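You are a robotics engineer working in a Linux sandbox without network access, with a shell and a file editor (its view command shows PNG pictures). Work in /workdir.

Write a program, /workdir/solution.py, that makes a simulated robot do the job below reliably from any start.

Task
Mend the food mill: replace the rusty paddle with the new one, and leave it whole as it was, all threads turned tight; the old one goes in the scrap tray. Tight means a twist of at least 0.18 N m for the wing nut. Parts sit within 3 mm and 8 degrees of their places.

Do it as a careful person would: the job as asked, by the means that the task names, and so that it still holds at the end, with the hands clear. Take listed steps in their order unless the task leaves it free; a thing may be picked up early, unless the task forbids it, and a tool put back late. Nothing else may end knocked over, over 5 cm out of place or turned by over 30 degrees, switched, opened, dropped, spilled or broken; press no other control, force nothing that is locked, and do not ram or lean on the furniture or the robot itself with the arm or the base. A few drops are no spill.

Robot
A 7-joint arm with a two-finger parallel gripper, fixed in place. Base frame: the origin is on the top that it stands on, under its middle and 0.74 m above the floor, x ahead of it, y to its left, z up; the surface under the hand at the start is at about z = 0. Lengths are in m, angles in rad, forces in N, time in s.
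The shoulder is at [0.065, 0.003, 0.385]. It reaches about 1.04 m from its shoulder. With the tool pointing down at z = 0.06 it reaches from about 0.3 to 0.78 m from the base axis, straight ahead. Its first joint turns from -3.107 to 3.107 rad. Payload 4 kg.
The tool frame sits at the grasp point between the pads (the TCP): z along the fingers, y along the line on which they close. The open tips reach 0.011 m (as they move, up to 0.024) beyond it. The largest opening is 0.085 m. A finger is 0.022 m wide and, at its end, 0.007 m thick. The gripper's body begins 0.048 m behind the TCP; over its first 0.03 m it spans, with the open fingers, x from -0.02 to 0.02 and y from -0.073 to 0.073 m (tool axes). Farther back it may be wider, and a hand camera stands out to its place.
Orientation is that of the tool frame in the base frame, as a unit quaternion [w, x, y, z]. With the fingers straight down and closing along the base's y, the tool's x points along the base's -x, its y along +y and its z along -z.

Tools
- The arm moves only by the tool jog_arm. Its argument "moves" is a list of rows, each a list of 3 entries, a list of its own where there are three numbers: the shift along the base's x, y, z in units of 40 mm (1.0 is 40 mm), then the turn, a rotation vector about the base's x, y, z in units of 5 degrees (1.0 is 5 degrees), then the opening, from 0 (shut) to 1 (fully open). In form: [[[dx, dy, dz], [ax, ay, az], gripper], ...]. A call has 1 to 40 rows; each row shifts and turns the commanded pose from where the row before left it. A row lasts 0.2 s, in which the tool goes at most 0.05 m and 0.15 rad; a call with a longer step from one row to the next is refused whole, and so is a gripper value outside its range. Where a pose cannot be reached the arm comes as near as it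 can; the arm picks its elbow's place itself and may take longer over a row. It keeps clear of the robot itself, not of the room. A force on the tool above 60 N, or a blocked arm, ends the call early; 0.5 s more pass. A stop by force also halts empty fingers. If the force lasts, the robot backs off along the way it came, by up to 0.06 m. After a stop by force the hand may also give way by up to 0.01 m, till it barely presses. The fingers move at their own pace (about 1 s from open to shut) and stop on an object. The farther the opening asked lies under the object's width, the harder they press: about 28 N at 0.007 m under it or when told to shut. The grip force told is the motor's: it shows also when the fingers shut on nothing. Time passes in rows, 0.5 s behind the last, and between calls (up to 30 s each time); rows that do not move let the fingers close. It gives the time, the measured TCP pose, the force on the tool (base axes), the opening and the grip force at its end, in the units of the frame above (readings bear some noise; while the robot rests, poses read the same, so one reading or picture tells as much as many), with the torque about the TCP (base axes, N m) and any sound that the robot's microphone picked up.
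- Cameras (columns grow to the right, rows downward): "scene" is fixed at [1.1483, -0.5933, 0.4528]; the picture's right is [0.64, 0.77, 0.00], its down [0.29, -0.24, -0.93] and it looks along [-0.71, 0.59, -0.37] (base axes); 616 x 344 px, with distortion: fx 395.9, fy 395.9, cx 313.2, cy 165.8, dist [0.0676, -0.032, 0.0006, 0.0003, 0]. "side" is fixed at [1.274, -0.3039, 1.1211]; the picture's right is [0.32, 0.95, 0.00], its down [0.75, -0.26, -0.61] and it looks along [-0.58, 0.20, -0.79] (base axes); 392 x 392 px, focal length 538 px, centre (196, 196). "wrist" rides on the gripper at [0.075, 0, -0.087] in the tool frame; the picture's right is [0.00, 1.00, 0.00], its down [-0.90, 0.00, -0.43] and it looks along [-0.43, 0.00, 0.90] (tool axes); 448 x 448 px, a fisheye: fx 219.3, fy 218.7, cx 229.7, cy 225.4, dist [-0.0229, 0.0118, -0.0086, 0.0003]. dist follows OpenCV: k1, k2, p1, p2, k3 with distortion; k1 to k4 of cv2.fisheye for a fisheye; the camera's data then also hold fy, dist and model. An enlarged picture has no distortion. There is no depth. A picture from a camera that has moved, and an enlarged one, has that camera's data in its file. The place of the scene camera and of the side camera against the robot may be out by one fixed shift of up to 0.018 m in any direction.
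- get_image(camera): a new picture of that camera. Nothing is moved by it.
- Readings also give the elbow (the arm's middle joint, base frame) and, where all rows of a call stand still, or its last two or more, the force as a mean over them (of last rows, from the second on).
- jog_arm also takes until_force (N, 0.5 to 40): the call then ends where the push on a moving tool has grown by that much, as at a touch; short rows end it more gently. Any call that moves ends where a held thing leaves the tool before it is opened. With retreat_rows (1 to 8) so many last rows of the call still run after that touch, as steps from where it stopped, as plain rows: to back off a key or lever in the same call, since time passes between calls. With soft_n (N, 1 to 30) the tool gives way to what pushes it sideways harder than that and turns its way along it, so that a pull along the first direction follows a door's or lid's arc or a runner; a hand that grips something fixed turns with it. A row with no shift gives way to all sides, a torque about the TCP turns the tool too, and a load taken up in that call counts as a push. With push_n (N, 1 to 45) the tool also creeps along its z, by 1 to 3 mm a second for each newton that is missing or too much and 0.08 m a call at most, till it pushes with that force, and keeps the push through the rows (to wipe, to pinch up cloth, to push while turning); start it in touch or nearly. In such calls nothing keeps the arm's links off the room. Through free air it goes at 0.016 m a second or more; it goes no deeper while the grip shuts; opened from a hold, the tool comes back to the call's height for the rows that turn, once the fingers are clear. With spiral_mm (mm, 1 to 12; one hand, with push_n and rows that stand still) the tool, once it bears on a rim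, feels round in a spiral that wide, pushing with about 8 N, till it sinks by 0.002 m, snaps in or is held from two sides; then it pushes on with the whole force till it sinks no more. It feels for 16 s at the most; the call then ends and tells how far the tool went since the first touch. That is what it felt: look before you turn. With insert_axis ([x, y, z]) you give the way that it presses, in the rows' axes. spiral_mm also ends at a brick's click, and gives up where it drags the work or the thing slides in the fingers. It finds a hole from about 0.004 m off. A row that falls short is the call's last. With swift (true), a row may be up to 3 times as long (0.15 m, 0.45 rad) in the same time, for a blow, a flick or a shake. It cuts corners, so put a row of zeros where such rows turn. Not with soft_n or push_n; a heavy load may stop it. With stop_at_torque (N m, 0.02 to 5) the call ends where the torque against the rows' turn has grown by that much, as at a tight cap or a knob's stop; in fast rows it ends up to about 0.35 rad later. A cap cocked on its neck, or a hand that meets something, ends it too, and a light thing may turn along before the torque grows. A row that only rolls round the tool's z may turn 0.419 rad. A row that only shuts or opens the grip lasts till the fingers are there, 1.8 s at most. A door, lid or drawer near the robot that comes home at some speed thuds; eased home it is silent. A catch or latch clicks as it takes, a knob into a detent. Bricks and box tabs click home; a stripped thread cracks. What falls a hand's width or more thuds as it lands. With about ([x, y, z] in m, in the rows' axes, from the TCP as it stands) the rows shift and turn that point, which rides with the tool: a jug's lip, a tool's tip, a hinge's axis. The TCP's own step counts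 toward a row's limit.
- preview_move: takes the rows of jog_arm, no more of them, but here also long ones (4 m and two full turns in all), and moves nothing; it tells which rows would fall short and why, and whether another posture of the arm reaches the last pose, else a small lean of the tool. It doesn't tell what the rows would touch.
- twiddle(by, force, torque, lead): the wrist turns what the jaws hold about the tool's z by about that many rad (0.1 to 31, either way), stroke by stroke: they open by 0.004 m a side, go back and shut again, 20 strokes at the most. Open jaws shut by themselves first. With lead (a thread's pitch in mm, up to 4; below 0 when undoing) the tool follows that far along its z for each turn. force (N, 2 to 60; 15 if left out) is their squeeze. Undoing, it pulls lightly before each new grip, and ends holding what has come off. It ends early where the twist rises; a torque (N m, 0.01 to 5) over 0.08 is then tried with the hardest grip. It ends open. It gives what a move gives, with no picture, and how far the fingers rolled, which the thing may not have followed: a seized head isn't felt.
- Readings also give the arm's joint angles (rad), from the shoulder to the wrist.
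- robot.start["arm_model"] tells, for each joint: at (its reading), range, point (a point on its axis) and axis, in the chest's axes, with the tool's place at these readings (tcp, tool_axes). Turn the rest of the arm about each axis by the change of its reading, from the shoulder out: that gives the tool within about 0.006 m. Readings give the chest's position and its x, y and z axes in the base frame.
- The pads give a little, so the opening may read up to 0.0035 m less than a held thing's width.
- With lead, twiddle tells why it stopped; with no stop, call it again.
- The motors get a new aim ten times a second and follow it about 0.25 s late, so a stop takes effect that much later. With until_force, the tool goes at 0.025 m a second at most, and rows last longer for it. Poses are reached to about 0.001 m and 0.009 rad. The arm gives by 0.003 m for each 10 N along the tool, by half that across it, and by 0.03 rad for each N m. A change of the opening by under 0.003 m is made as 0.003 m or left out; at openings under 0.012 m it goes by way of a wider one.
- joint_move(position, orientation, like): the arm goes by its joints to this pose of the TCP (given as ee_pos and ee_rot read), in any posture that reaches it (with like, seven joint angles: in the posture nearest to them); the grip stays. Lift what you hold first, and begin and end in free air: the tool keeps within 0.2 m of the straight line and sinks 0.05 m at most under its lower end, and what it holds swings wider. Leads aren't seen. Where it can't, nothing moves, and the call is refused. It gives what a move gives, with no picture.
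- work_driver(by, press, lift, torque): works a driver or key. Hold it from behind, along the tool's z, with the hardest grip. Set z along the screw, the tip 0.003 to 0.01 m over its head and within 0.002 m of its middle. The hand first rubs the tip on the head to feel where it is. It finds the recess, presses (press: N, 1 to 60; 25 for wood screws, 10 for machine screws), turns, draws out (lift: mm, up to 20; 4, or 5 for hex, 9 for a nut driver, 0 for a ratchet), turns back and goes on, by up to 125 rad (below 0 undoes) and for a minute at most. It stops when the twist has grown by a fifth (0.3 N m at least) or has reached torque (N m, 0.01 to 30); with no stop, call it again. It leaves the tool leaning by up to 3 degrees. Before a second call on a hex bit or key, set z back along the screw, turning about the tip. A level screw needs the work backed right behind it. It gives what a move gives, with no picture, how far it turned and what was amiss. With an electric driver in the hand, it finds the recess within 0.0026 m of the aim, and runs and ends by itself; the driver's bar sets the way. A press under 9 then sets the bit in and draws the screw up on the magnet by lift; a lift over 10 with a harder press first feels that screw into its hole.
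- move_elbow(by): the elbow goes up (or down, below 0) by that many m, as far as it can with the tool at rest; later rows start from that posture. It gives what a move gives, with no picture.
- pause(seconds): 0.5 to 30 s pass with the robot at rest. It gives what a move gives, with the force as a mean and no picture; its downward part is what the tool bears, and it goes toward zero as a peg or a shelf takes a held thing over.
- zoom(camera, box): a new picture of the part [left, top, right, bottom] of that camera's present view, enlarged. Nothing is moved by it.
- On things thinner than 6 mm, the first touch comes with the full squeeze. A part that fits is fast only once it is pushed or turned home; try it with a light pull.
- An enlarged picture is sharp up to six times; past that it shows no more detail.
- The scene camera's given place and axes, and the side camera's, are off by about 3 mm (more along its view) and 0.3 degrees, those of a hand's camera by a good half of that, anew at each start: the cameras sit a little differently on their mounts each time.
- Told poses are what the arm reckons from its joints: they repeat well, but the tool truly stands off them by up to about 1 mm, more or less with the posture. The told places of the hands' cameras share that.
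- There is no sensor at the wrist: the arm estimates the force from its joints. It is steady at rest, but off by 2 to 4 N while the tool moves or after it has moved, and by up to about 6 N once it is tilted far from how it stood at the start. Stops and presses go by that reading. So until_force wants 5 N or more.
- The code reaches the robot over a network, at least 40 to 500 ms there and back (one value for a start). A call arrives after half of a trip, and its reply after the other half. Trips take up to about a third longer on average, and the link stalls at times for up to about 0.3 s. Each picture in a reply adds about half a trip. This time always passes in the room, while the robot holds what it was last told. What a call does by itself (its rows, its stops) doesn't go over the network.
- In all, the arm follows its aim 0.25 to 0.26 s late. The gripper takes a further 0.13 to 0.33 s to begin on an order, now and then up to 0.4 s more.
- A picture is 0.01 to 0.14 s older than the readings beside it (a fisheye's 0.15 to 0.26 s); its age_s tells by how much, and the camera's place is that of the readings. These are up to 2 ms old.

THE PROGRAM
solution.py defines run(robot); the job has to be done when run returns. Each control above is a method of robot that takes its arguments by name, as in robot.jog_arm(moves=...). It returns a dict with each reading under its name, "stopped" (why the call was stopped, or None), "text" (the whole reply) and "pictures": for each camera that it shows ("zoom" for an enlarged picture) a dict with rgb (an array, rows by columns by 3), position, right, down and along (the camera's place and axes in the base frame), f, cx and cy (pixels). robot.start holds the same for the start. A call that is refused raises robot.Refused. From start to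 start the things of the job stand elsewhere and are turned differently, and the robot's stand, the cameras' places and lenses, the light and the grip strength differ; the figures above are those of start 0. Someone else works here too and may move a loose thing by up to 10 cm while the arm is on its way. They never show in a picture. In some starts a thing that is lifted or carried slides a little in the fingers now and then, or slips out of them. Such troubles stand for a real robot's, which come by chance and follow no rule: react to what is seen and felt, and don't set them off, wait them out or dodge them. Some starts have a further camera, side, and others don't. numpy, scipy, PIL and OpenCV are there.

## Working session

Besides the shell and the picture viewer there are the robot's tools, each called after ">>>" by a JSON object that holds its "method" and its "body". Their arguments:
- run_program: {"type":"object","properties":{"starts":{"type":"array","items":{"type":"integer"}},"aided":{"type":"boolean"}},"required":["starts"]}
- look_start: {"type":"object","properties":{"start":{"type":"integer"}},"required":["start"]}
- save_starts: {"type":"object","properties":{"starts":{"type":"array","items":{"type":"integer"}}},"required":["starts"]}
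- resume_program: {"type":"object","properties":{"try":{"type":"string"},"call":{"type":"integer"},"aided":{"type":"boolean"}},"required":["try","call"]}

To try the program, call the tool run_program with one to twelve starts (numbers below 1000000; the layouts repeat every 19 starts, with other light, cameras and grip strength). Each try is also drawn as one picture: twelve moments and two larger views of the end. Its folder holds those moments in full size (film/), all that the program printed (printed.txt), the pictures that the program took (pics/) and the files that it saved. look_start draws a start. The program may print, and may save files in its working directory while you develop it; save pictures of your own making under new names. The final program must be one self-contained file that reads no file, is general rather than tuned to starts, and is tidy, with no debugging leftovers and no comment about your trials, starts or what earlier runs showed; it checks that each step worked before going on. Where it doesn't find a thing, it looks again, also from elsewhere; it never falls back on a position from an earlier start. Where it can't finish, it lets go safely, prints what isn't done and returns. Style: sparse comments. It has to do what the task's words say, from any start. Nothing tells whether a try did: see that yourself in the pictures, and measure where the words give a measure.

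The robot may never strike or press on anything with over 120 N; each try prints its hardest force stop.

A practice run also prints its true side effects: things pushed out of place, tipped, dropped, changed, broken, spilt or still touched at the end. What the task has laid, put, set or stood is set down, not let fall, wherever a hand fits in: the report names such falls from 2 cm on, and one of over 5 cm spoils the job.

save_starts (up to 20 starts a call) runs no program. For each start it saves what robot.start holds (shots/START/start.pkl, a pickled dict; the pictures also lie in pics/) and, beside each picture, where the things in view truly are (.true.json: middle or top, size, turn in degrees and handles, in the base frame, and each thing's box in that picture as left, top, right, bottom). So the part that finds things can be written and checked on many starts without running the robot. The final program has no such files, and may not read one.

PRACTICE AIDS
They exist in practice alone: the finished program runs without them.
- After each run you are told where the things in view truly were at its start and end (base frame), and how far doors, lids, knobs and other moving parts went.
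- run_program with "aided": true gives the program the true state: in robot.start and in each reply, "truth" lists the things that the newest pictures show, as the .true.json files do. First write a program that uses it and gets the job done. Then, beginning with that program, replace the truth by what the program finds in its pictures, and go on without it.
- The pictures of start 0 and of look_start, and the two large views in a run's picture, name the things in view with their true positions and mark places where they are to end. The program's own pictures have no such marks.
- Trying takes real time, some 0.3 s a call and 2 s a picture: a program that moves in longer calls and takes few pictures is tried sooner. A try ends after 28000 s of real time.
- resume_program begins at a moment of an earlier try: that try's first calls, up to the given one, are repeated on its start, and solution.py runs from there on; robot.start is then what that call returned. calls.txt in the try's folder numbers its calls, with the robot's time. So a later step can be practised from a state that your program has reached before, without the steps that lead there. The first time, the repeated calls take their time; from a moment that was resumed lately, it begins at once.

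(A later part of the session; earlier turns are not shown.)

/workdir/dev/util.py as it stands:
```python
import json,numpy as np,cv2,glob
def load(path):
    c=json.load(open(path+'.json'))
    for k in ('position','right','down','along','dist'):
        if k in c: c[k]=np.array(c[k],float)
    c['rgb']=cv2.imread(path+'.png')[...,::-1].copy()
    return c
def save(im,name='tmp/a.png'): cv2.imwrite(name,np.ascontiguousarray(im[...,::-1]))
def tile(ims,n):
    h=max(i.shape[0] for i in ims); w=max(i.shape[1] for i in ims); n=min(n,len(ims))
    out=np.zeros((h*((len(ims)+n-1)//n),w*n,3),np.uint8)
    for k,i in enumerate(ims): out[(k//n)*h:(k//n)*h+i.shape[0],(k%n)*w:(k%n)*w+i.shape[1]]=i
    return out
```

```bash
cd /workdir && sed -n 1,330p src/4_job.py
```

```text
# The table and the things on it

CELL = 4 * MM
TALL = 0.29


class Table:
    """A map of where the top is bare and where something tall may stand."""

    def __init__(self, middle, views):
        self.middle = middle
        self.size = len(steps(0.68, CELL))
        self.cells = (middle + lattice(0.68, CELL)).reshape(self.size, self.size, 3)
        around = self.cells[abs(flat(self.cells - middle) - 0.19) < 0.06][::23]
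        c = np.concatenate([view.chroma(around[view.sees(around)]) for view in views])
        alike = np.linalg.norm(c[:, None] - c, axis=2) < 0.06
        self.colour = c[alike[alike.sum(1).argmax()]].mean(0)
        self.free = self.tall = None

    def bare(self, view, P):
        c = view.chroma(P)
        share = c @ self.colour / (self.colour @ self.colour)
        off = np.linalg.norm(c - share[..., None] * self.colour, axis=-1)
        return view.sees(P) & (share > 0.45) & (off < 0.6 * np.linalg.norm(self.colour))

    def covered(self, views):
        return ~np.any([self.bare(view, self.cells) for view in views], 0)

    def under(self, posts):
        return np.any([flat(self.cells - post[:3]) < post[3] for post in posts], 0)

    def blobs(self, mask):
        """The connected patches of a mask, each as a mask."""
        n, labels = cv2.connectedComponents(mask.astype(np.uint8))
        return [labels == k for k in range(1, n)]

    def chart(self, views, posts):
        """What covers the top widely and is none of the posts counts as tall."""
        covered = self.covered(views)
        disc = cv2.getStructuringElement(cv2.MORPH_ELLIPSE, (9, 9))
        rest = cv2.morphologyEx((covered & ~self.under(posts)).astype(np.uint8), cv2.MORPH_OPEN, disc)
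        tall = np.any([b for b in self.blobs(rest) if b.sum() * CELL ** 2 > 0.016], 0)
        self.free, self.tall = (cv2.distanceTransform((~m).astype(np.uint8), cv2.DIST_L2, 5) * CELL
                                for m in (covered, tall))

    def at(self, distances, P):
        i = (np.rint((np.asarray(P) - self.middle) / CELL).astype(int) + self.size // 2)
        i = i.clip(0, self.size - 1)
        return distances[i[..., 0], i[..., 1]]


class Thing:
    """Posts are upright cylinders that hold the thing: x, the top's z and the radius, in mm."""

    def __init__(self, name, model, period, posts, width=0, grasps=()):
        self.name, self.model, self.period = name, model, period * DEG
        self.own_posts = np.array([[x, 0, z, r] for x, z, r in posts]) * MM
        self.width, self.opening = width * MM, (width + 29) * MM
        self.grasps = [(cost + 2 * abs(lean), hand(MM * np.array(p), yaw * DEG, lean))
                       for cost, p, yaw in grasps for lean in steps(30, 3) * DEG]
        self.pose = None

    def posts(self, pose=None):
        return np.c_[(pose or self.pose) @ self.own_posts[:, :3], self.own_posts[:, 3]]


def new_paddle(name):
    return Thing(name, PADDLE, 360, [(0, 22, 51), (0, 84, 9)], 16,
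                 [(cost, (0, 0, z), yaw) for cost, z in ((0, 72), (0.2, 81)) for yaw in range(0, 360, 15)])


def new_nut(name):
    return Thing(name, NUT, 180, [(0, 20, 18)], 17, [(0, (0, 0, 25.5), yaw) for yaw in (0, 180)])


def hand_balls(opening):
    """Spheres that hold the fingers, the gripper's body and the camera, in the tool frame."""
    half = opening / MM / 2
    balls = [(0, 0, -100, 48), (75, 0, -95, 28)]
    for side in (-1, 1):
        balls += [(0, side * (half + 4), 10, 12), (0, side * (half + 18), -20, 16), (0, side * 52, -66, 22)]
    return np.array(balls) * MM


# The job

PIN, RIM_TOP, BRIDGE_TOP, SHOULDER, THREAD_TOP = 0.044, 0.098, 0.108, 0.112, 0.114
STUD = 0.098
PITCH = MM
TIGHT = 0.55
HOVER = 0.06


class Job:
    def __init__(self, robot):
        self.arm = Arm(robot)
        self.mill = Thing('mill', MILL, 180, [(0, 100, 88), (98, 128, 17), (-98, 128, 17), (0, 30, 135)])
        self.tray = Thing('scrap tray', TRAY, 90, [(0, 22, 112)])
        self.crank = Thing('crank', CRANK, 360, [(0, 11, 15), (28, 11, 15), (57, 48, 13)], 24,
                           [(0, (24, 0, 26), 180), (0.5, (24, 0, 26), 0)])
        self.bridge = Thing('bridge', BRIDGE, 180, [(x, 10, 17) for x in range(-98, 99, 28)], 28,
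                            [(0, (0, 0, 25.5), yaw) for yaw in (0, 180)])
        self.nuts = [new_nut('first wing nut'), new_nut('second wing nut')]
        self.old, self.new = new_paddle('rusty paddle'), new_paddle('new paddle')
        self.shaft = Thing('shaft', SHAFT, 90, [(0, 84, 9)])
        self.things = [self.mill, self.tray, self.crank, self.bridge, self.old, self.new] + self.nuts
        self.table = None
        self.held = self.hold = None
        self.studs, self.home = [], {}

    # Getting about

    def posts(self, *but):
        return np.concatenate([t.posts() for t in self.things if t.pose is not None and t not in but])

    def crowding(self, pose, opening, posts):
        """How much the hand at a pose lacks of 2 cm of room."""
        balls = hand_balls(opening)
        P, r = pose @ balls[:, :3], balls[:, 3]
        aside = (flat(P[:, None] - posts[:, :3]) - posts[:, 3]).clip(0)
        room = np.hypot(aside, (P[:, None, 2] - posts[:, 2]).clip(0)) - r[:, None]
        tall = self.table.at(self.table.tall, P) - r
        return (0.02 - room).clip(0).sum() + (0.02 - tall).clip(0).sum()

    def travel(self, goal, opening=None):
        """Up, across and down, high enough for what stands on the way."""
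        arm = self.arm
        hang = 0.035 + (max(self.hold.p[2] - 0.025, 0.0) if self.held else 0.0)
        floor = self.posts(self.held)[:, 2].max()
        way = [pose.p for pose in arm.path(arm.aim, goal)]
        if self.table.at(self.table.tall, way).min() < 0.115:
            floor = TALL
        stops = [arm.leaned(pose + (floor + hang - pose.p[2]) * Z)
                 for pose in (arm.aim, goal) if pose.p[2] < floor + hang]
        if flat(goal.p - arm.aim.p) < 0.01 and near(Pose(NIL, goal.R), Pose(NIL, arm.aim.R), 1, 12 * DEG):
            stops = []
        arm.move(*stops, goal, opening=opening, rest=True)
        arm.raise_elbow()

    def rise(self, by, step=0.02):
        self.arm.move(self.arm.aim + by * Z, step=step, rest=True)

    # Looking

    def overview(self, p):
        """Wide pictures from high up, on both sides of a point and over it."""
        arm, views = self.arm, []
        bearings = arm.bearing(p) + np.array([-0.45, 0, 0.45])
        arm.move(arm.leaned(arm.aim + (HIGH - arm.aim.p[2]) * Z))
        for bearing in bearings[::1 if arm.bearing(arm.aim.p) < bearings[1] else -1]:
            arm.move(arm.overlook(bearing), rest=True)
            views.append(arm.look())
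        return views

    def find_mill(self):
        arm = self.arm
        ahead = arm.bearing(arm.pose.p)
        for swing in (0, -0.6, 0.6, -1.2, 1.2, -1.8, 1.8):
            arm.move(arm.overlook(np.clip(ahead + swing, -2.3, 2.3)), rest=True)
            if any(self.measure_mill(guess) for _, guess in mill_guesses(arm.look())):
                return
        raise Failed('the mill is nowhere to be seen')

    def measure_mill(self, mill):
        """Views from all round give the mill's pose and how the camera sits on the hand."""
        arm, views, poses = self.arm, [], []
        shifts = (lattice(0.016, 2 * MM) + steps(6 * MM, 3 * MM)[:, None, None] * Z).reshape(-1, 3)
        for roll, height in ((0, 0.32), (-120, 0.22), (0, 0.21), (120, 0.22)):
            arm.move(arm.leaned(hand(mill.p + height * Z, arm.bearing(mill.p) + roll * DEG)), rest=True)
            view = arm.look(mill @ MILL.pts, 0.01)
            score, pose = view.match(MILL, [mill.turned(a * DEG * Z) for a in steps(6, 2)], shifts,
                                     2 * MM, (5, 5, 5, 0.2, 0.2, 3))
            if score < 0.5:
                arm.move(arm.leaned(arm.aim + (HIGH - height) * Z))
                return False
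            mill = upright(pose.p * [1, 1, 0], pose.yaw)
            views.append(view)
            poses.append(pose)
        arm.error, self.mill.pose = calibrate(views, poses)
        return True

    def match(self, view, thing, pose, spread, swing, sunk=0.0):
        """Fits a thing that is up to spread aside, swing turned and sunk higher or lower."""
        step = np.clip(max(spread / 10, thing.model.radius / 60), MM, 4 * MM)
        angles = steps(min(swing, thing.period / 2), step / thing.model.radius)
        shifts = (lattice(spread, step) + steps(sunk, step)[:, None, None] * Z).reshape(-1, 3)
        aside, tilt = max(spread / MM, 0.3), 4 if pose.p[2] > 0.03 else 0.3
        return view.match(thing.model, [pose.turned(a * Z) for a in angles], shifts, step,
                          (aside, aside, max(sunk / MM, 0.3), tilt, tilt, 10))

    def sight(self, thing, spread=5 * MM, swing=8 * DEG, sunk=0.0):
        """Looks from where the hand is and takes the thing's pose if it shows."""
        view = self.arm.look(thing.pose @ thing.model.pts, spread + sunk + 4 * MM)
        score, pose = self.match(view, thing, thing.pose, spread, swing, sunk)
        if score > 0.5:
            thing.pose = pose
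        return score > 0.5

    def peer(self, p, height, yaw=None):
        """Puts the camera over a point."""
        arm = self.arm
        yaw = arm.bearing(p) if yaw is None else arm.bearing(p) + wrap(yaw - arm.bearing(p), np.pi)
        self.travel(arm.viewpoint(p, yaw, height), OPEN if self.held is None else None)

    def find_tray(self, views):
        cells = self.table.cells + 0.01 * Z
        yellow = np.any([v.sees(cells) & (yellowness(v.chroma(cells)) > 0.35) for v in views], 0)
        for blob in sorted(self.table.blobs(yellow), key=lambda b: -b.sum())[:2]:
            guess = Pose(self.table.cells[blob].mean(0))
            score, pose = max((self.match(v, self.tray, guess, 0.04, np.pi) for v in views
                               if v.sees(guess.p)), key=lambda f: f[0], default=(0, None))
            if score > 0.45 and blob.sum() * CELL ** 2 > 0.006:
                self.tray.pose = pose
                return True
        return False

    def hunt(self, part, views=None):
        """Looks closely at whatever lies on the table unexplained, the likeliest first."""
        table = self.table
        last = part.pose or self.mill.pose
        if part.pose:
            self.peer(last.p, 0.24)
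            if self.sight(part, 0.02, np.pi) and self.sight(part):
                return
        for swing in (0, 0.25, -0.25):
            views = views or self.overview(turn(swing * Z) @ last.p)
            self.find_tray(views)
            known = table.under(self.posts(part) + 6 * MM * np.array([0, 0, 0, 1])) | (table.tall < 0.01)
            blobs = [table.cells[b] for b in table.blobs(table.covered(views) & ~known)]
            blobs = [b for b in blobs if 0.05 < len(b) * (CELL / part.model.radius) ** 2 < 8]
            for blob in sorted(blobs, key=lambda b: flat(b.mean(0) - last.p) - 1e-3 * len(b))[:5]:
                part.pose = upright(blob.mean(0), last.yaw)
                self.peer(part.pose.p, 0.27)
                if self.sight(part, 0.04, np.pi) and self.sight(part):
                    return
            views = None
        part.pose = last
        raise Failed(f'the {part.name} is nowhere to be seen')

    def survey(self):
        arm = self.arm
        arm.unfold()
        self.find_mill()
        mill = self.mill.pose
        for swing in (0, 0.25, -0.25):
            views = self.overview(turn(swing * Z) @ mill.p)
            self.table = Table(mill.p, views)
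            if self.find_tray(views):
                break
        else:
            raise Failed('the scrap tray is nowhere to be seen')
        self.table.chart(views, self.posts())
        self.crank.pose, self.bridge.pose = mill + SHOULDER * Z, mill + RIM_TOP * Z
        self.hunt(self.new, views)
        for nut, side in zip(self.nuts, (1, -1)):
            nut.pose = mill @ Pose([side * STUD, 0, BRIDGE_TOP])
            self.study(nut, 0.19, 3 * MM, np.pi)
            self.studs.append(nut.pose.p * [1, 1, 0])
        self.study(self.crank, 0.21, 3 * MM, np.pi)
        along = self.studs[0] - self.studs[1]
        self.mill.pose = upright(np.mean(self.studs, 0), np.arctan2(along[1], along[0]))
        self.bridge.pose = self.mill.pose + RIM_TOP * Z
        self.home = {self.bridge: self.bridge.pose, self.crank: level(self.crank.pose)}

    def study(self, thing, height, spread, swing):
        """Measures a thing of the mill from straight above."""
        for side in (0, 90, 45, 135):
            self.peer(thing.pose.p, height, self.mill.pose.yaw + side * DEG)
            if self.sight(thing, spread, swing):
                return
        raise Failed(f'the {thing.name} is not where it should be')

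    def gauge(self):
        """Measures how the held part sits in the fingers."""
        arm, part = self.arm, self.held
        rolls = steps(30, 3) if part.width < 0.02 else [0]
        for slide, pitch in ((2 * MM, 0), (12 * MM, 16), (24 * MM, 32)):
            view = arm.look(arm.pose @ self.hold @ part.model.pts, slide + 4 * MM)
            pose = arm.pose @ self.hold
            x, y, z = arm.pose.R.T
            step = max(MM, slide / 10)
            poses = [pose.turned(b * DEG * pose.R[:, 2]).turned(a * DEG * y, arm.pose.p + 0.015 * z)
                     for a in steps(pitch, 4) for b in rolls]
            score, pose = view.match(part.model, poses, lattice(slide, step, x, z), step,
                                     (3, 0.7, 3, 0.7, 4, 4), arm.pose.R)
            if score > 0.55:
                self.hold = arm.pose.inv() @ pose
                return
        if abs(arm.gap - part.width) > 4 * MM:
            raise Lost(f'the {part.name} is not in the fingers')

    # Choosing places and grasps

    def berths(self, part):
        """Free spots of the table near the mill, the best for each heading of the part."""
        arm, table = self.arm, self.table
        spots = table.cells[::3, ::3].reshape(-1, 3)
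        spots = spots[(abs(flat(spots - arm.shoulder) - 0.49) < 0.13) & (table.at(table.free, spots) > 0.03)]
        ways = self.mill.pose.p + np.linspace(0, 1, 12)[:, None, None] * (spots - self.mill.pose.p)
        penalty = flat(spots - self.mill.pose.p) + 3 * (0.13 - table.at(table.tall, ways).min(0)).clip(0)
        posts = self.posts(part)
        posts[:, 3] += 0.02 * (posts[:, 3] > 0.13)
        found = []
        for yaw in np.arange(0, 360, 30) * DEG:
            own = part.posts(upright(NIL, yaw))
            P = spots[:, None] + own[:, :3]
            apart = (flat(P[:, :, None] - posts[:, :3]) - posts[:, 3]).min(2)
            room = (np.minimum(apart, table.at(table.free, P)) - own[:, 3]).min(1)
            worth = 8 * room.clip(None, 0.065) - penalty
            if room[worth.argmax()] > 0.02:
                found.append((worth.max(), upright(spots[worth.argmax()], yaw)))
        if not found:
            raise Failed(f'there is no room on the table for the {part.name}')
        best = max(worth for worth, _ in found)
        return [(3 * (best - worth), pose) for worth, pose in found]

    def mill_room(self, P):
        """How far points are beside the bowl and its ears."""
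        posts = self.mill.posts()[:3]
        return (flat(np.asarray(P)[..., None, :] - posts[:, :3]) - posts[:, 3]).min(-1)

    def tray_spots(self, part):
        inside = lattice(0.02, 2 * MM)
        spots = self.tray.pose @ inside
        room = np.minimum(0.075 - abs(inside).max(1), self.mill_room(spots))
        spot = spots[(room.clip(None, 0.066) - 0.05 * flat(inside)).argmax()] * [1, 1, 0] + 4 * MM * Z
        return [(0, upright(spot, yaw * DEG)) for yaw in range(0, 360, 15)]
```

```bash
cd /workdir && sed -n 330,620p src/4_job.py; cat dev/hooks.py; cat build.sh
```

```text
    def strain(self, pose, opening, posts):
        """The cost of a pose of the hand; infinite where the arm can't take it."""
        arm = self.arm
        if abs(arm.roll(pose)) > 163 * DEG or not arm.reaches(pose):
            return np.inf
        return (0.1 * arm.roll(pose) ** 2 + 40 * self.crowding(pose, opening, posts)
                + 20 * max(arm.stretch(pose) - 0.69, 0) * (pose.tilt > DEG))

    def plan(self, part, goals):
        """The grasp that best suits both the part where it is and one of the goals."""
        posts, rest = self.posts(part), level(part.pose)
        starts = [(cost + self.strain(rest @ grasp, part.opening, posts), grasp)
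                  for cost, grasp in part.grasps]
        best, choice = np.inf, None
        for cost, grasp in sorted(starts, key=lambda s: s[0]):
            if cost >= best:
                break
            cost += min(more + self.strain(goal @ grasp, part.opening, posts) for more, goal in goals)
            if cost < best:
                best, choice = cost, grasp
        return choice

    def choose(self, goals):
        """The goal that best suits the way the part is held."""
        arm, posts = self.arm, self.posts(self.held)
        return min(goals, key=lambda g: g[0] + min(
            self.strain(g[1] @ self.hold.inv(), self.held.opening, posts),
            100 + arm.stretch(g[1] @ self.hold.inv()) + (abs(arm.roll(g[1] @ self.hold.inv())) > 2.9)))[1]

    # Taking and placing

    def take(self, part, goals):
        """Shuts the fingers on a part, after seeing from close by that it is still there."""
        arm = self.arm
        for _ in range(6):
            expected = part.pose
            grasp = self.plan(part, goals(part)) or self.plan(part, self.berths(part))
            if grasp is None:
                raise Failed(f'the {part.name} is out of reach')
            self.travel(arm.leaned(level(part.pose) @ grasp + HOVER * Z), part.opening)
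            if not self.sight(part):
                self.hunt(part)
                continue
            if not near(part.pose, expected, 8 * MM, 10 * DEG):
                continue
            expected, target = part.pose, level(part.pose) @ grasp
            arm.settle(target + 0.024 * Z, MM)
            if not arm.lower(0.024, 9, 4 * MM):
                arm.settle(target, 0.7 * MM)
                if self.sight(part, 2 * MM, 0.0) and near(part.pose, expected, 3 * MM, 6 * DEG):
                    arm.grip(0.0)
                    if abs(arm.gap - part.width) < 4 * MM:
                        self.held, self.hold = part, arm.pose.inv() @ part.pose
                        return
                    arm.grip(part.opening)
            self.rise(HOVER)
        raise Failed(f'the fingers find no hold on the {part.name}')

    def lift(self):
        """Straight up off its seat, and out from under the mill's rim if it stands there."""
        arm, part = self.arm, self.held
        self.rise(0.036, 5 * MM)
        p = (arm.pose @ self.hold).p
        if p[2] < 0.07:
            away = (p - self.mill.pose.p) * [1, 1, 0] / flat(p - self.mill.pose.p)
            lack = (part.own_posts[:, 3] + 8 * MM - self.mill_room(part.posts()[:, :3])).max()
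            if lack > 0:
                arm.move(arm.aim + 1.3 * lack * away, step=0.01)
        self.gauge()

    def seat(self, goal, above, within):
        """Lowers the held part onto its goal and makes sure that it went all the way down."""
        arm, part = self.arm, self.held
        nudges = [NIL, NIL] + [1.2 * MM * heading(a * DEG) for a in (0, 180, 90, 270)]
        for nudge in nudges:
            self.gauge()
            for height in above:
                arm.settle(arm.leaned((goal + height * Z + nudge) @ self.hold.inv()), within / 3)
            for force in (6, 9):
                arm.lower((arm.pose @ self.hold).p[2] - goal.p[2] + 6 * MM, force)
                part.pose = arm.pose @ self.hold
                if part.pose.p[2] - goal.p[2] < within + 0.051 * np.sin(part.pose.tilt):
                    return
            self.rise(max(goal.p[2] + above[0] - part.pose.p[2], 4 * MM), 5 * MM)
        raise Failed(f'the {part.name} does not go down to its place')

    def release(self):
        arm, part = self.arm, self.held
        arm.grip(part.opening)
        self.held = None
        self.rise(HOVER, 0.01)

    def bring(self, part, goals, put):
        """Takes a part and puts it at one of its goals; starts over if it is lost or sits badly."""
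        for _ in range(5):
            try:
                self.take(part, goals)
                if part in self.nuts and part.pose.p[2] > RIM_TOP:
                    self.unscrew(part)
                self.lift()
                if not np.isfinite(min(self.strain(goal @ self.hold.inv(), 0.0, self.mill.posts())
                                       for _, goal in goals(part))) and part is not self.old:
                    self.set_down(part, self.berths)
                elif put(part, goals):
                    return
            except Lost:
                self.held = None
                self.arm.move(self.arm.aim + 0.02 * Z, opening=part.opening, rest=True)
                if not self.sight(part):
                    self.hunt(part)
        raise Failed(f'the {part.name} could not be put in its place')

    def hover(self, goals, height):
        goal = self.choose(goals)
        self.travel(self.arm.leaned((goal + height * Z) @ self.hold.inv()))
        return goal

    def set_down(self, part, goals):
        goal = self.hover(goals(part), 0.03)
        self.seat(goal, [0.01], 6 * MM)
        self.release()
        part.pose = upright(part.pose.p * [1, 1, 0], part.pose.yaw)
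        if not self.sight(part):
            self.hunt(part)
        return True

    def scrap(self, part, goals):
        for _ in range(4):
            goal, expected = self.hover(goals(part), 0.13), self.tray.pose
            if not self.sight(self.tray, 0.01) and not self.find_tray(self.overview(expected.p)):
                raise Failed('the scrap tray is nowhere to be seen')
            if near(self.tray.pose, expected, 8 * MM, 6 * DEG):
                self.hover(goals(part), 0.035)
                if self.sight(self.tray) and near(self.tray.pose, expected, 8 * MM, 6 * DEG):
                    break
        self.seat(goal, [0.03], 6 * MM)
        self.release()
        part.pose = upright(part.pose.p * [1, 1, 0] + 4 * MM * Z, part.pose.yaw)
        return self.sight(self.tray, 0.01) and abs(self.tray.pose.inv() @ part.pose.p).max() < 0.04

    def fit(self, part, goals):
        """Puts a part on its pin, studs or square."""
        arm = self.arm
        above = {self.new: [0.02], self.bridge: [0.035, 0.021], self.crank: [0.019]}[part]
        goal = self.hover(goals(part), above[0] + 0.01)
        self.seat(goal, above, 1.6 * MM)
        askew = wrap(self.home[part].yaw - goal.yaw)
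        if abs(askew) > 2 * DEG:
            arm.run(arm.spin_rows(arm.aim, askew, 0.0, 0.05, goal.p))
        self.release()
        part.pose = goal = goal.turned(askew * Z)
        if not self.sight(part, 3 * MM, 4 * DEG):
            self.hunt(part)
        return near(part.pose, goal, 2.5 * MM, 7 * DEG)

    # The wing nuts

    def regrip(self, nut, sense):
        """Opens, turns back by half a turn, looks how high the nut stands and shuts on it again."""
        arm = self.arm
        axis = min(self.studs, key=lambda s: flat(s - nut.pose.p))
        arm.grip(nut.opening)
        self.held = None
        nut.pose = upright(axis + nut.pose.p[2] * Z, arm.aim.yaw)
        arm.run(arm.spin_rows(arm.aim, -sense * np.pi, nut.opening))
        arm.raise_elbow()
        arm.settle(hand(axis + max(BRIDGE_TOP + 0.0255, nut.pose.p[2] + 0.0225) * Z, arm.aim.yaw), 0.7 * MM)
        self.sight(nut, 0.0, 45 * DEG, 4 * MM)
        idle = arm.twist
        arm.grip(0.0)
        if abs(arm.gap - nut.width) > 5 * MM:
            raise Lost(f'the {nut.name} is off its stud')
        self.held, self.hold = nut, arm.pose.inv() @ nut.pose
        return idle

    def unscrew(self, nut):
        """Half turns till the nut follows a light pull."""
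        arm = self.arm
        for _ in range(24):
            angle = max(np.pi / 2 - arm.roll(arm.aim), 0.1)
            arm.run(arm.spin_rows(arm.aim, angle, 0.0))
            nut.pose += PITCH * angle / (2 * np.pi) * Z
            if nut.pose.p[2] > THREAD_TOP - 1.2 * MM:
                start, low = arm.aim, arm.pose.p[2]
                arm.run([(start + 4 * MM * Z, 0.0)] * 2)
                if arm.pose.p[2] - low > 2.5 * MM:
                    return
                arm.run([(start, 0.0)])
            self.regrip(nut, 1)
        raise Failed(f'the {nut.name} does not come off')

    def stud_tops(self, nut):
        stud = self.studs[self.nuts.index(nut)]
        return [(0, upright(stud + THREAD_TOP * Z, self.arm.bearing(stud) + a * DEG)) for a in (-40, 140)]

    def screw(self, nut, goals):
        """Sets a nut on its stud and turns it down till the twist rises with the nut on the bridge."""
        arm = self.arm
        goal = max((g for _, g in goals(nut)), key=lambda g: arm.roll(g @ self.hold.inv()))
        self.hover([(0, goal)], 0.016)
        self.seat(goal, [0.005], 1.2 * MM)
        nut.pose = goal
        arm.run(arm.spin_rows(arm.aim + -MM * Z, -150 * DEG - arm.roll(arm.aim), 0.0, 0.14, goal.p))
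        for _ in range(24):
            idle = self.regrip(nut, -1)
            if self.twist(0.1 if nut.pose.p[2] < BRIDGE_TOP + 1.2 * MM else 0.2, idle):
                break
            nut.pose += -PITCH / 2 * Z
        else:
            raise Failed(f'the {nut.name} does not get tight')
        arm.grip(nut.opening)
        self.held = None
        nut.pose = upright(nut.pose.p, arm.aim.yaw + 20 * DEG)
        self.sight(nut, 0.0, 45 * DEG, 4 * MM)
        self.rise(HOVER)
        return nut.pose.p[2] < BRIDGE_TOP + MM

    def twist(self, step, idle):
        """Turns the held nut on to the end of a stroke; True if it bears the twist at rest."""
        arm = self.arm
        while arm.roll(arm.aim) > -85 * DEG:
            rows = arm.spin_rows(arm.aim, -np.pi / 2 - arm.roll(arm.aim), 0.0, step)
            if arm.run(rows, stop_at_torque=TIGHT):
                break
            for _ in range(8):
                arm.run(arm.spin_rows(arm.aim, -0.05, 0.0))
                if arm.twist - idle > TIGHT:
                    return True
        return False

    # The whole of it

    def take_apart(self):
        self.bring(self.crank, self.berths, self.set_down)
        for nut in self.nuts:
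            self.bring(nut, self.berths, self.set_down)
        self.bring(self.bridge, self.berths, self.set_down)
        self.old.pose = upright(self.mill.pose.p + PIN * Z, self.home[self.crank].yaw)
        self.study(self.old, 0.24, 3 * MM, np.pi)
        self.home[self.new] = upright(self.mill.pose.p + PIN * Z, self.old.pose.yaw)

    def homes(self, part):
        return [(0, self.home[part])]

    def mount_crank(self):
        """The crank goes on the square as it now stands."""
        yaw = self.home[self.crank].yaw
        self.shaft.pose = upright(self.mill.pose.p + PIN * Z, self.new.pose.yaw)
        self.study(self.shaft, 0.24, 2 * MM, np.pi)
        goal = upright(self.shaft.pose.p * [1, 1, 0] + SHOULDER * Z,
                       yaw + wrap(self.shaft.pose.yaw - yaw, np.pi / 2))
        self.bring(self.crank, lambda part: [(0, goal)], self.fit)

    def steps(self):
        yield 'finding the mill and its parts', self.survey
        yield 'taking the mill apart', self.take_apart
        yield 'the rusty paddle into the scrap tray', lambda: self.bring(self.old, self.tray_spots, self.scrap)
        yield 'the new paddle in', lambda: self.bring(self.new, self.homes, self.fit)
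        yield 'the bridge on', lambda: self.bring(self.bridge, self.homes, self.fit)
        for nut in self.nuts:
            yield f'the {nut.name} tight', lambda n=nut: self.bring(n, self.stud_tops, self.screw)
        yield 'the crank on', self.mount_crank

    def withdraw(self):
        arm = self.arm
        if self.held:
            self.set_down(self.held, self.berths)
        arm.move(arm.leaned(arm.aim + max(0.3 - arm.aim.p[2], MM) * Z))


def run(robot):
    job = Job(robot)
    todo = list(job.steps())
    try:
        while todo:
            todo[0][1]()
            todo.pop(0)
        print('The mill is mended.')
    except (Failed, robot.Refused) as trouble:
        print(f'Stopped: {trouble}. Not done: ' + ', '.join(name for name, _ in todo) + '.')
    try:
        job.withdraw()
    except (Failed, robot.Refused) as trouble:
        print(f'The hand could not withdraw: {trouble}.')


# ---- dev hooks
import time as _time, pickle as _pk
_LOG = open('log.txt', 'w')
_S = dict(clock=0.0, n=0, pics=0, truth={})
def _log(*a):
    print(f"[{_S['n']:4d} {_S['clock']:6.1f}]", *a, file=_LOG, flush=True)
def _fmt(p):
    if p is None: return 'None'
    return f"({p.p[0]*1000:.1f},{p.p[1]*1000:.1f},{p.p[2]*1000:.1f} y{p.yaw/DEG:.1f} t{p.tilt/DEG:.1f})"
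class _Robot:
    def __init__(self, r): self.r = r; self.start = r.start; self.Refused = r.Refused
    def __getattr__(self, k):
        f = getattr(self.r, k)
        def g(**kw):
            _S['n'] += 1
            try: rep = f(**kw)
            except self.Refused as e:
                _log('REFUSED', k, e); raise
            _S['clock'] = rep.get('clock', _S['clock'])
            if rep.get('truth'): _S['truth'] = rep['truth']
            o = {a: b for a, b in kw.items() if a not in ('moves', 'box', 'camera')}
            if 'ee_pos' in rep and k != 'move_elbow' and (o or len(kw.get('moves', [])) == 1 and abs(kw['moves'][0][1][2]) > .3 or rep['stopped'] or 'short' in rep['text']):
                _log('   ', k, o, 'n', len(kw.get('moves', [])), np.round(np.array(rep['ee_pos'])*1000, 1), 'F', np.round(rep['wrist_force'], 1), 'T', rep['torque'][2], 'gap', round(rep['finger_gap']*1000, 1), '|', (rep['stopped'] or '')[:90], '|', ' '.join(l for l in rep['text'].split('\n') if 'short' in l or 'sound' in l or 'heard' in l)[:200])
            return rep
        return g
def _wrap(cls, name, after=None):
    f = getattr(cls, name)
    def g(self, *a, **k):
        names = ' '.join(x.name for x in a if isinstance(x, Thing))
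        if not after: _log('>', name, names)
        try: r = f(self, *a, **k)
        except Failed as e:
            _log('!', name, type(e).__name__, e); raise
        if after: after(self, r, *a, **k)
        return r
    setattr(cls, name, g)
_MODELS = {id(v): k for k, v in list(globals().items()) if isinstance(v, Edges)}
_FITS = []
def _m(self, r, model, *a, **k):
    _log('  match', _MODELS.get(id(model)), f'{r[0]:.2f}', _fmt(r[1]), 'pic', getattr(self, 'n', None))
    _FITS.append((getattr(self, 'n', None), _MODELS.get(id(model)), r[0], r[1].p, r[1].R, self.pose.p, self.pose.R, self.gap))
    _pk.dump(_FITS, open('fits.pkl', 'wb'))
_wrap(View, 'match', _m)
def _p(self, r, *a, **k): _S['pics'] += 1
_wrap(Arm, 'picture', _p)
def _l(self, r, *a, **k): r.n = _S['pics']
_wrap(Arm, 'look', _l)
np.set_printoptions(suppress=True, linewidth=200)
_wrap(Arm, 'settle', lambda s, r, goal, *a: _log('  settled', np.round((s.pose.p-goal.p)*1000, 2), np.round(rotvec(s.pose.R@goal.R.T)/DEG, 2), 'at', _fmt(goal), 'roll', round(s.roll(goal)/DEG)))
_wrap(Arm, 'grip', lambda s, r, o: _log('  grip', round(o*1000), 'gap', round(s.gap*1000, 1), 'F', np.round(s.force, 1), 'T', s.twist, 'j', np.round(s.joints, 2)))
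_wrap(Job, 'gauge', lambda s, r: _log('  hold', np.round(s.hold.p*1000, 2), 'axis', np.round(np.arcsin(s.hold.R[:2, 2])/DEG, 1), 'yaw', round(s.hold.yaw/DEG, 1), 'gap', round(s.arm.gap*1000, 1)))
_wrap(Job, 'measure_mill', lambda s, r, g: _log('  cal', r, np.round(s.arm.error/np.repeat([MM, DEG], 3), 2), _fmt(s.mill.pose)))
for _n in ('hunt', 'take', 'lift', 'seat', 'release', 'bring', 'set_down', 'scrap', 'fit', 'unscrew', 'screw', 'regrip', 'study', 'withdraw'):
    if hasattr(Job, _n): _wrap(Job, _n)
_run = run
def run(robot):
    t = _time.process_time()
    try: _run(_Robot(robot))
    finally: _log('end; cpu', round(_time.process_time() - t))
#!/bin/sh
cat src/1_geom.py src/2_see.py src/3_arm.py src/4_job.py "$@" > solution.py
```

```bash
cd /workdir && ls runs | tail -30; cat dev/sum.py; cat dev/fits.py; cat dev/off.py; cat dev/mont.py; sed -n 480,620p runs/017_start8/log.txt | cut -c1-200
```

```text
014_start3
014_start4
014_start5
015_start10
015_start11
015_start12
015_start13
015_start14
015_start15
015_start16
015_start17
015_start6
015_start7
015_start8
015_start9
016_start0
016_start13
016_start14
017_start1
017_start10
017_start11
017_start12
017_start16
017_start2
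017_start3
017_start4
017_start5
017_start6
017_start7
017_start8
import sys,glob,re
for d in sorted(glob.glob(f'/workdir/runs/{sys.argv[1]}_start*'),key=lambda s:int(s.split('start')[-1])):
    L=open(d+'/log.txt').read().split('\n')
    last={}; sc={}
    for l in L:
        m=re.search(r'match (\w+) (\S+)',l)
        if m: sc.setdefault(m.group(1),[]).append(float(m.group(2)))
    print('==',d.split('/')[-1],len(L),'lines',L[-2][-24:],' '.join(f'{k}:{min(v):.2f}' for k,v in sc.items()))
    n=0
    for i,l in enumerate(L):
        if ' ! ' in l and l.split(' ! ')[1].split(' ',1)[1]==last.get('e'): continue
        if ' ! ' in l: last['e']=l.split(' ! ')[1].split(' ',1)[1]
        elif '> take' in l: last['e']=None
        if ' ! ' in l or '> hunt' in l or 'REFUSED' in l or 'short by' in l or 'blocked' in l or 'sound' in l or 'heard' in l:
            n+=1
            if n<=int(sys.argv[2]) if len(sys.argv)>2 else 8: print('  ',i+1,re.sub(r'\[[-\d. ]+\] T','T',l)[:210])
# usage: fits.py RUNDIR pic pic ...   -> tmp/a.png with the fitted models drawn
import sys; sys.path.insert(0,'/workdir/dev')
from off import *
def pics(d): return [f for f in sorted(glob.glob(d+'/pics/*.png'),key=lambda f:int(f.split('/')[-1].split('_')[0])) if not f.split('/')[-1].startswith('000')]
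def getview(d,n):
    F=[f for f in pickle.load(open(d+'/fits.pkl','rb')) if f[0]==n]
    v=view(wristpics(d)[n-1],None,F[0][7] if F else 0.085)
    if F: v.pose=Pose(F[0][5],F[0][6])
    return v,F
def wristpics(d): return [f for f in pics(d) if 'wrist' in f or 'zoom' in f]
if __name__=='__main__':
    d=sys.argv[1]; ims=[]
    for a in sys.argv[2:]:
        n=int(a.rstrip('r')); v,F=getview(d,n)
        im=draw(v,[] if a.endswith('r') else [(globals()[f[1]],Pose(f[3],f[4])) for f in F[-1:] if f[1]],448/v.rgb.shape[1])
        cv2.putText(im,a+(' %.2f'%F[-1][2] if F else ''),(4,14),0,.5,(255,0,255)); ims.append(im)
    save(tile(ims,3))
import sys,glob,pickle,re,json
sys.path.insert(0,'/workdir/dev')
from util import *
src=''.join(open(f'/workdir/src/{n}.py').read() for n in ('1_geom','2_see','3_arm'))
import os
if os.path.exists('/workdir/src/4_job.py'): src+=open('/workdir/src/4_job.py').read()
exec(compile(src,'sol','exec'))
_st=pickle.load(open('/workdir/shots/0/start.pkl','rb'))
_w,_x,_y,_z=_st['ee_rot']
MOUNT=Pose(_st['ee_pos'],Rotation.from_quat([_x,_y,_z,_w]).as_matrix()).inv()@camera_pose(_st['pictures']['wrist'])
def view(path,err=None,gap=0.085):
    return View(load(path.replace('.png','')),MOUNT,np.zeros(6) if err is None else err,gap)
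def draw(v,items,scale=1):
    im=cv2.resize(v.rgb.astype(np.uint8),None,fx=scale,fy=scale,interpolation=cv2.INTER_CUBIC)
    for m,p in items:
        P=p@m.pts
        for (u,w),s in zip(v.project(P),v.sees(P)):
            cv2.circle(im,(int((u+.5)*scale-.5),int((w+.5)*scale-.5)),1,(0,255,0) if s else (255,0,255),-1)
    return im
def survey(s):
    d=glob.glob(f'/workdir/runs/01[45]_start{s}')[0]
    t=open(d+'/printed.txt').read()
    m=re.search(r'cal \[(.*?)\] \[(.*?)\] (\S+)',t)
    err=np.array(m.group(1).split(),float)*np.repeat([MM,DEG],3)
    mill=upright(np.array(m.group(2).split(),float)*MM,float(m.group(3))*DEG)
    return d,err,mill
import sys,glob
from PIL import Image,ImageDraw
def mont(fs,out,n=4,scale=1):
    ims=[Image.open(f).convert('RGB') for f in fs]
    w=max(i.width for i in ims);h=max(i.height for i in ims)
    n=min(n,len(ims))
    im=Image.new('RGB',(w*n,h*((len(ims)+n-1)//n)))
    for k,(i,f) in enumerate(zip(ims,fs)):
        ImageDraw.Draw(i).text((3,3),f.split('/')[-1],fill=(255,0,255))
        im.paste(i,((k%n)*w,(k//n)*h))
    if scale!=1: im=im.resize((int(im.width*scale),int(im.height*scale)),Image.LANCZOS)
    im.save(out)
if __name__=='__main__':
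    run=sys.argv[1] if len(sys.argv)>1 and sys.argv[1]!='-' else sorted(glob.glob('runs/*'))[-1]
    pat=sys.argv[2] if len(sys.argv)>2 else '*zoom*'
    n=int(sys.argv[3]) if len(sys.argv)>3 else 4
    sc=float(sys.argv[4]) if len(sys.argv)>4 else 1
    fs=sorted(glob.glob(f'{run}/pics/{pat}.png'))
    print(run,len(fs)); mont(fs,'tmp/a.png',n,sc)
[ 949 1115.4]   match CRANK 0.67 (422.2,39.0,0.4 y179.9 t0.1) pic 311
[ 950 1117.4]   grip 0 gap 23.9 F [0.7 1.9 2.2] T 0.17 j [ 0.11  0.89  0.    2.21 -0.06  0.05 -0.06]
[ 950 1117.4] > lift 
[ 956 1121.7]   match CRANK 0.68 (424.0,39.6,38.0 y-179.9 t2.6) pic 314
[ 956 1121.7]   hold [26.15  0.67 24.17] axis [-2.8 -0.2] yaw 179.6 gap 23.9
[ 956 1121.7] > fit crank
[ 957 1126.6] > seat 
[ 962 1128.3]   match CRANK 0.75 (500.6,-202.9,141.4 y75.7 t0.6) pic 317
[ 962 1128.3]   hold [26.3   0.63 23.93] axis [-3.  -0.5] yaw 179.3 gap 23.9
[ 963 1129.7]   settled [-0.15  0.37 -0.29] [-0.09  0.02 -0.28] at (508.0,-179.5,156.3 y-105.2 t3.1) roll -83
[ 964 1131.0]     jog_arm {'until_force': 6} n 13 [ 508.4 -179.5  155.2] F [ 0.2 -0.4  0.7] T 0.19 gap 23.9 | stopped in row 3: the force on the tool changed by as much as was asked; the commanded pos
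[ 965 1132.3]     jog_arm {'until_force': 9} n 12 [ 508.5 -178.6  155.5] F [0.1 0.5 1.4] T 0.24 gap 23.9 | stopped in row 4: the force on the tool changed by as much as was asked; the commanded pos | 
[ 969 1134.4]   match CRANK 0.76 (501.0,-202.7,133.9 y75.1 t0.2) pic 319
[ 969 1134.4]   hold [26.21  0.62 23.93] axis [-3.1 -0.5] yaw 179.3 gap 23.9
[ 974 1138.9]   settled [ 0.09 -0.43 -0.31] [ 0.07 -0.12 -0.17] at (508.0,-179.6,156.3 y-105.2 t3.1) roll -83
[ 975 1141.9]     jog_arm {'until_force': 6} n 13 [ 507.8 -180.3  139.7] F [ 0.4 -0.7  2.6] T 0.13 gap 23.9 | stopped in row 12: the force on the tool changed by as much as was asked; the commanded po
[ 976 1143.4]     jog_arm {'until_force': 9} n 5 [ 508.  -180.8  139.5] F [ 0.1 -0.1  2.6] T 0.17 gap 23.9 | stopped in row 5: the force on the tool changed by as much as was asked; the commanded pos 
[ 978 1145.1]   match CRANK 0.77 (501.1,-202.9,131.1 y75.8 t0.1) pic 320
[ 978 1145.1]   hold [26.17  0.63 23.91] axis [-3.2 -0.5] yaw 179.2 gap 23.9
[ 982 1148.9]   settled [ 0.   -0.15 -0.42] [ 0.24  0.44 -0.08] at (509.2,-179.6,156.3 y-105.3 t3.2) roll -83
[ 983 1150.2]     jog_arm {'until_force': 6} n 13 [ 509.5 -180.3  155.7] F [-0.4  0.3  1.7] T 0.01 gap 23.9 | stopped in row 4: the force on the tool changed by as much as was asked; the commanded pos
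[ 984 1151.7]     jog_arm {'until_force': 9} n 13 [ 509.5 -180.2  155.5] F [-0.5  0.7  1.9] T -0.02 gap 23.9 | stopped in row 5: the force on the tool changed by as much as was asked; the commanded po
[ 990 1154.6]   match CRANK 0.77 (502.0,-203.5,134.0 y75.1 t0.3) pic 323
[ 990 1154.6]   hold [26.19  0.64 23.89] axis [-3.1 -0.5] yaw 179.3 gap 23.9
[ 996 1160.0]   settled [-0.61 -0.07 -0.2 ] [ 0.03 -0.04  0.21] at (506.8,-179.6,156.3 y-105.2 t3.2) roll -83
[ 997 1161.3]     jog_arm {'until_force': 6} n 13 [ 506.7 -179.8  155.4] F [-0.8  0.5  1.2] T 0.19 gap 23.9 | stopped in row 4: the force on the tool changed by as much as was asked; the commanded pos
[ 998 1162.8]     jog_arm {'until_force': 9} n 13 [ 507.1 -180.1  155.1] F [-0.5  0.6  1.1] T 0.12 gap 23.9 | stopped in row 4: the force on the tool changed by as much as was asked; the commanded pos
[1002 1164.8]   match CRANK 0.78 (499.7,-203.1,133.9 y75.5 t0.1) pic 325
[1002 1164.8]   hold [26.11  0.64 23.95] axis [-3.1 -0.5] yaw 179.3 gap 23.9
[1003 1166.2]   settled [-0.29  0.4  -0.34] [0.27 0.41 0.06] at (508.0,-178.5,156.3 y-105.2 t3.2) roll -83
[1004 1167.6]     jog_arm {'until_force': 6} n 13 [ 508.  -178.3  155.5] F [-0.9  1.1  1.6] T 0.05 gap 23.9 | stopped in row 4: the force on the tool changed by as much as was asked; the commanded pos
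[1005 1169.0]     jog_arm {'until_force': 9} n 13 [ 508.1 -178.1  155.6] F [-0.7  1.1  1.7] T 0.04 gap 23.9 | stopped in row 4: the force on the tool changed by as much as was asked; the commanded pos
[1011 1171.9]   match CRANK 0.76 (500.1,-200.9,134.2 y75.3 t0.4) pic 328
[1011 1171.9]   hold [26.15  0.63 23.9 ] axis [-3.2 -0.5] yaw 179.3 gap 23.9
[1017 1177.2]   settled [-0.38 -0.72 -0.62] [ 0.23 -0.01 -0.15] at (508.0,-180.9,156.3 y-105.2 t3.2) roll -83
[1018 1180.2]     jog_arm {'until_force': 6} n 13 [ 508.  -181.4  139.5] F [-1.2  0.6  2.2] T 0.15 gap 23.9 | stopped in row 12: the force on the tool changed by as much as was asked; the commanded po
[1019 1181.8]     jog_arm {'until_force': 9} n 5 [ 508.3 -181.7  139.3] F [-1.1 -0.1  3.1] T 0.12 gap 23.9 | stopped in row 5: the force on the tool changed by as much as was asked; the commanded pos 
[1020 1183.5] ! seat Failed the crank does not go down to its place
[1020 1183.5] ! fit Failed the crank does not go down to its place
[1020 1183.5] ! bring Failed the crank does not go down to its place
[1020 1183.5] > withdraw 
[1020 1183.5] > set_down crank
[1021 1188.6] > seat 
[1026 1190.3]   match CRANK 0.69 (420.2,27.9,28.9 y-179.9 t1.7) pic 331
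[1026 1190.3]   hold [25.54  0.68 24.48] axis [-5.  -0.6] yaw 179.3 gap 23.9
[1027 1191.8]   settled [-0.7  0.2 -0.7] [0.06 0.19 0.1 ] at (398.8,27.5,36.6 y-0.7 t5.0) roll -5
[1028 1193.8]     jog_arm {'until_force': 6} n 8 [399.1  28.5  27.4] F [-0.6  0.5  2. ] T 0.25 gap 23.9 | stopped in row 7: the force on the tool changed by as much as was asked; the commanded pos | 
[1028 1193.8] > release 
[1029 1195.3]   grip 53 gap 52.8 F [-0.6  0.3  1.6] T 0.2 j [ 0.06  0.9  -0.    2.13 -0.06  0.21 -0.01]
[1035 1199.3]   match CRANK 0.73 (420.7,27.8,0.3 y179.6 t0.1) pic 334
[1036 1201.5] end; cpu 30
```

```bash
cd /workdir && grep -n "bring new paddle" runs/017_start8/log.txt; awk '/bring new paddle/{f=1} f{print} /bring first wing nut/{if(f&&c++>=0)exit}' runs/017_start8/log.txt | cut -c1-190; sed -n 462,480p runs/017_start8/log.txt | cut -c1-190; ls runs/017_start8; cat runs/017_start8/printed.txt | head -40
```

```text
249:[ 489  551.5] > bring new paddle
[ 489  551.5] > bring new paddle
[ 489  551.5] > take new paddle
[ 495  557.8]   match PADDLE 0.85 (542.5,-19.9,0.3 y68.0 t0.4) pic 169
[ 497  560.5]   settled [-0.35 -0.37  0.09] [ 0.09 -0.13 -0.14] at (542.5,-19.9,105.3 y-22.0 t0.0) roll -20
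[ 498  562.2]     jog_arm {'until_force': 9} n 6 [542.4 -19.5  80.8] F [-0.5  0.   1.6] T 0.33 gap 44.8 |  | 
[ 499  563.4]   settled [ 0.05  0.23 -0.01] [ 0.09 -0.13 -0.14] at (542.5,-19.9,81.3 y-22.0 t0.0) roll -20
[ 504  565.2]   match PADDLE 0.77 (542.4,-19.9,0.1 y68.0 t0.5) pic 172
[ 505  567.2]   grip 0 gap 16.0 F [-0.4 -0.2  1.7] T 0.32 j [-0.28  0.91 -0.38  1.72  0.52  0.61 -0.78]
[ 505  567.2] > lift 
[ 511  571.5]   match PADDLE 0.82 (541.8,-20.1,35.9 y68.0 t0.6) pic 175
[ 511  571.5]   hold [ 0.42  0.68 81.3 ] axis [-0.6  0.1] yaw -90.1 gap 16.0
[ 511  571.5] > fit new paddle
[ 512  575.1] > seat 
[ 517  576.9]   match PADDLE 0.76 (501.6,-203.9,73.9 y74.8 t0.0) pic 178
[ 517  576.9]   hold [ 0.43  0.68 81.27] axis [-0.5 -0. ] yaw -90.2 gap 16.0
[ 519  579.2]   settled [-0.09  0.31 -0.37] [ 0.02 -0.03  0.17] at (502.5,-204.4,145.3 y-15.0 t0.5) roll 10
[ 520  582.3]     jog_arm {'until_force': 6} n 13 [ 503.  -204.4  125.3] F [-0.2 -0.7  2.5] T 0.13 gap 16.0 | stopped in row 13: the force on the tool changed by as much as was asked; the co
[ 520  582.3] > release 
[ 521  583.8]   grip 45 gap 44.8 F [ 0.1 -0.4  2.2] T 0.14 j [-0.72  0.85 -0.47  1.68  0.52  0.75 -0.26]
[ 527  587.8]   match PADDLE 0.76 (502.3,-204.8,44.5 y75.4 t0.3) pic 181
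[ 527  587.8] > bring bridge
[ 527  587.8] > take bridge
[ 533  593.9]   match BRIDGE 0.87 (387.1,158.9,0.1 y-149.8 t0.1) pic 184
[ 534  595.5]   settled [-0.66 -0.16  0.2 ] [-0.14  0.08 -0.23] at (387.1,158.9,49.6 y30.2 t0.0) roll 4
[ 535  597.3]     jog_arm {'until_force': 9} n 6 [386.5 158.   26.1] F [1.4 0.1 1.6] T 0.19 gap 56.6 |  | 
[ 537  599.3]   settled [0.24 0.04 0.5 ] [-0.14  0.08 -0.23] at (387.1,158.9,25.6 y30.2 t0.0) roll 4
[ 543  601.8]   match BRIDGE 0.77 (387.1,158.4,0.2 y-149.7 t0.2) pic 187
[ 544  603.7]   grip 0 gap 28.1 F [0.5 0.  2.8] T 0.1 j [ 0.3   0.91 -0.2   2.13  0.95  0.2  -0.84]
[ 544  603.7] > lift 
[ 550  608.0]   match BRIDGE 0.71 (386.4,159.0,36.1 y-149.7 t0.2) pic 190
[ 550  608.0]   hold [-0.04  0.35 25.97] axis [-0.4  0.1] yaw -179.9 gap 28.1
[ 550  608.0] > fit bridge
[ 551  612.5] > seat 
[ 556  614.2]   match BRIDGE 0.69 (501.2,-204.5,143.6 y135.1 t0.2) pic 193
[ 556  614.2]   hold [ 0.03  0.42 26.08] axis [-0.4  0.1] yaw -179.9 gap 28.1
[ 558  616.5]   settled [ 0.09 -0.07 -0.38] [-0.08  0.17 -0.31] at (502.5,-204.7,159.1 y-45.0 t0.5) roll -20
[ 563  620.7]   settled [-0.01  0.43 -0.08] [-0.08  0.17  0.2 ] at (502.5,-204.7,145.1 y-45.0 t0.5) roll -20
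[ 564  624.1]     jog_arm {'until_force': 6} n 14 [ 502.7 -205.3  124.1] F [-0.2 -0.3  3. ] T 0.27 gap 28.1 | stopped in row 14: the force on the tool changed by as much as was asked; the co
[ 564  624.1] > release 
[ 565  625.7]   grip 57 gap 57.8 F [0.1 0.1 1.5] T 0.21 j [-0.65  0.82 -0.34  1.69  0.38  0.7  -0.67]
[ 571  629.6]   match BRIDGE 0.71 (502.0,-204.7,98.1 y135.2 t1.2) pic 196
[ 571  629.6] > bring first wing nut
[ 895 1066.1]   settled [-0.07  0.15 -0.2 ] [ 0.33  0.33 -0.1 ] at (571.3,-274.3,133.5 y61.8 t0.0) roll 90
[ 900 1067.9]   match NUT 0.82 (571.8,-274.5,108.9 y-90.8 t0.3) pic 290
[ 901 1069.9]   grip 0 gap 16.3 F [ 2.9 -1.3  1.7] T 0.24 j [-0.65  0.95 -0.3   1.31  0.3   0.93  1.37]
[ 902 1071.8]     jog_arm {'stop_at_torque': 0.55} n 32 [ 571.7 -274.3  133.6] F [0.2 0.1 2.3] T 0.19 gap 16.3 | stopped in row 4: the torque grew by the amount asked; the commanded pose is 
[ 903 1072.6]     jog_arm {} n 1 [ 571.6 -274.3  133.6] F [ 0.3 -0.6  1.4] T 0.71 gap 16.3 |  | 
[ 904 1074.6]   grip 46 gap 46.4 F [0.4 0.3 1.2] T 0.13 j [-0.61  0.93 -0.22  1.32  0.22  0.9   1.09]
[ 910 1077.1]   match NUT 0.82 (571.8,-274.8,108.7 y72.7 t0.3) pic 293
[ 911 1079.0] > study shaft
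[ 917 1083.9]   match SHAFT 0.50 (501.9,-203.6,43.9 y75.6 t0.4) pic 296
[ 923 1091.3]   match SHAFT 0.49 (501.7,-205.2,43.9 y75.1 t0.4) pic 299
[ 929 1097.5]   match SHAFT 0.50 (501.6,-205.3,43.9 y75.1 t0.3) pic 302
[ 935 1103.0]   match SHAFT 0.52 (501.1,-203.5,43.9 y75.5 t0.5) pic 305
[ 935 1103.0] > bring crank
[ 935 1103.0] > take crank
[ 941 1109.0]   match CRANK 0.75 (422.5,39.1,0.4 y179.8 t0.1) pic 308
[ 942 1110.7]   settled [-0.54  0.14 -0.65] [ 0.12  0.23 -0.12] at (398.5,39.2,50.4 y-0.2 t0.0) roll -7
[ 943 1112.4]     jog_arm {'until_force': 9} n 6 [398.1  39.2  25.8] F [0.5 1.6 2.2] T 0.15 gap 53.2 |  | 
[ 944 1113.6]   settled [-0.34  0.04 -0.35] [ 0.12  0.23 -0.12] at (398.5,39.2,26.4 y-0.2 t0.0) roll -7
[ 949 1115.4]   match CRANK 0.67 (422.2,39.0,0.4 y179.9 t0.1) pic 311
calls.txt
film
film.png
fits.pkl
log.txt
pics
printed.txt
solution.py
Stopped: the crank does not go down to its place. Not done: the crank on.
```

```bash
cd /workdir && python dev/fits.py runs/017_start8 296 299 302 305 305r 317 319r 320r 328r
```

```text
(no output)
```

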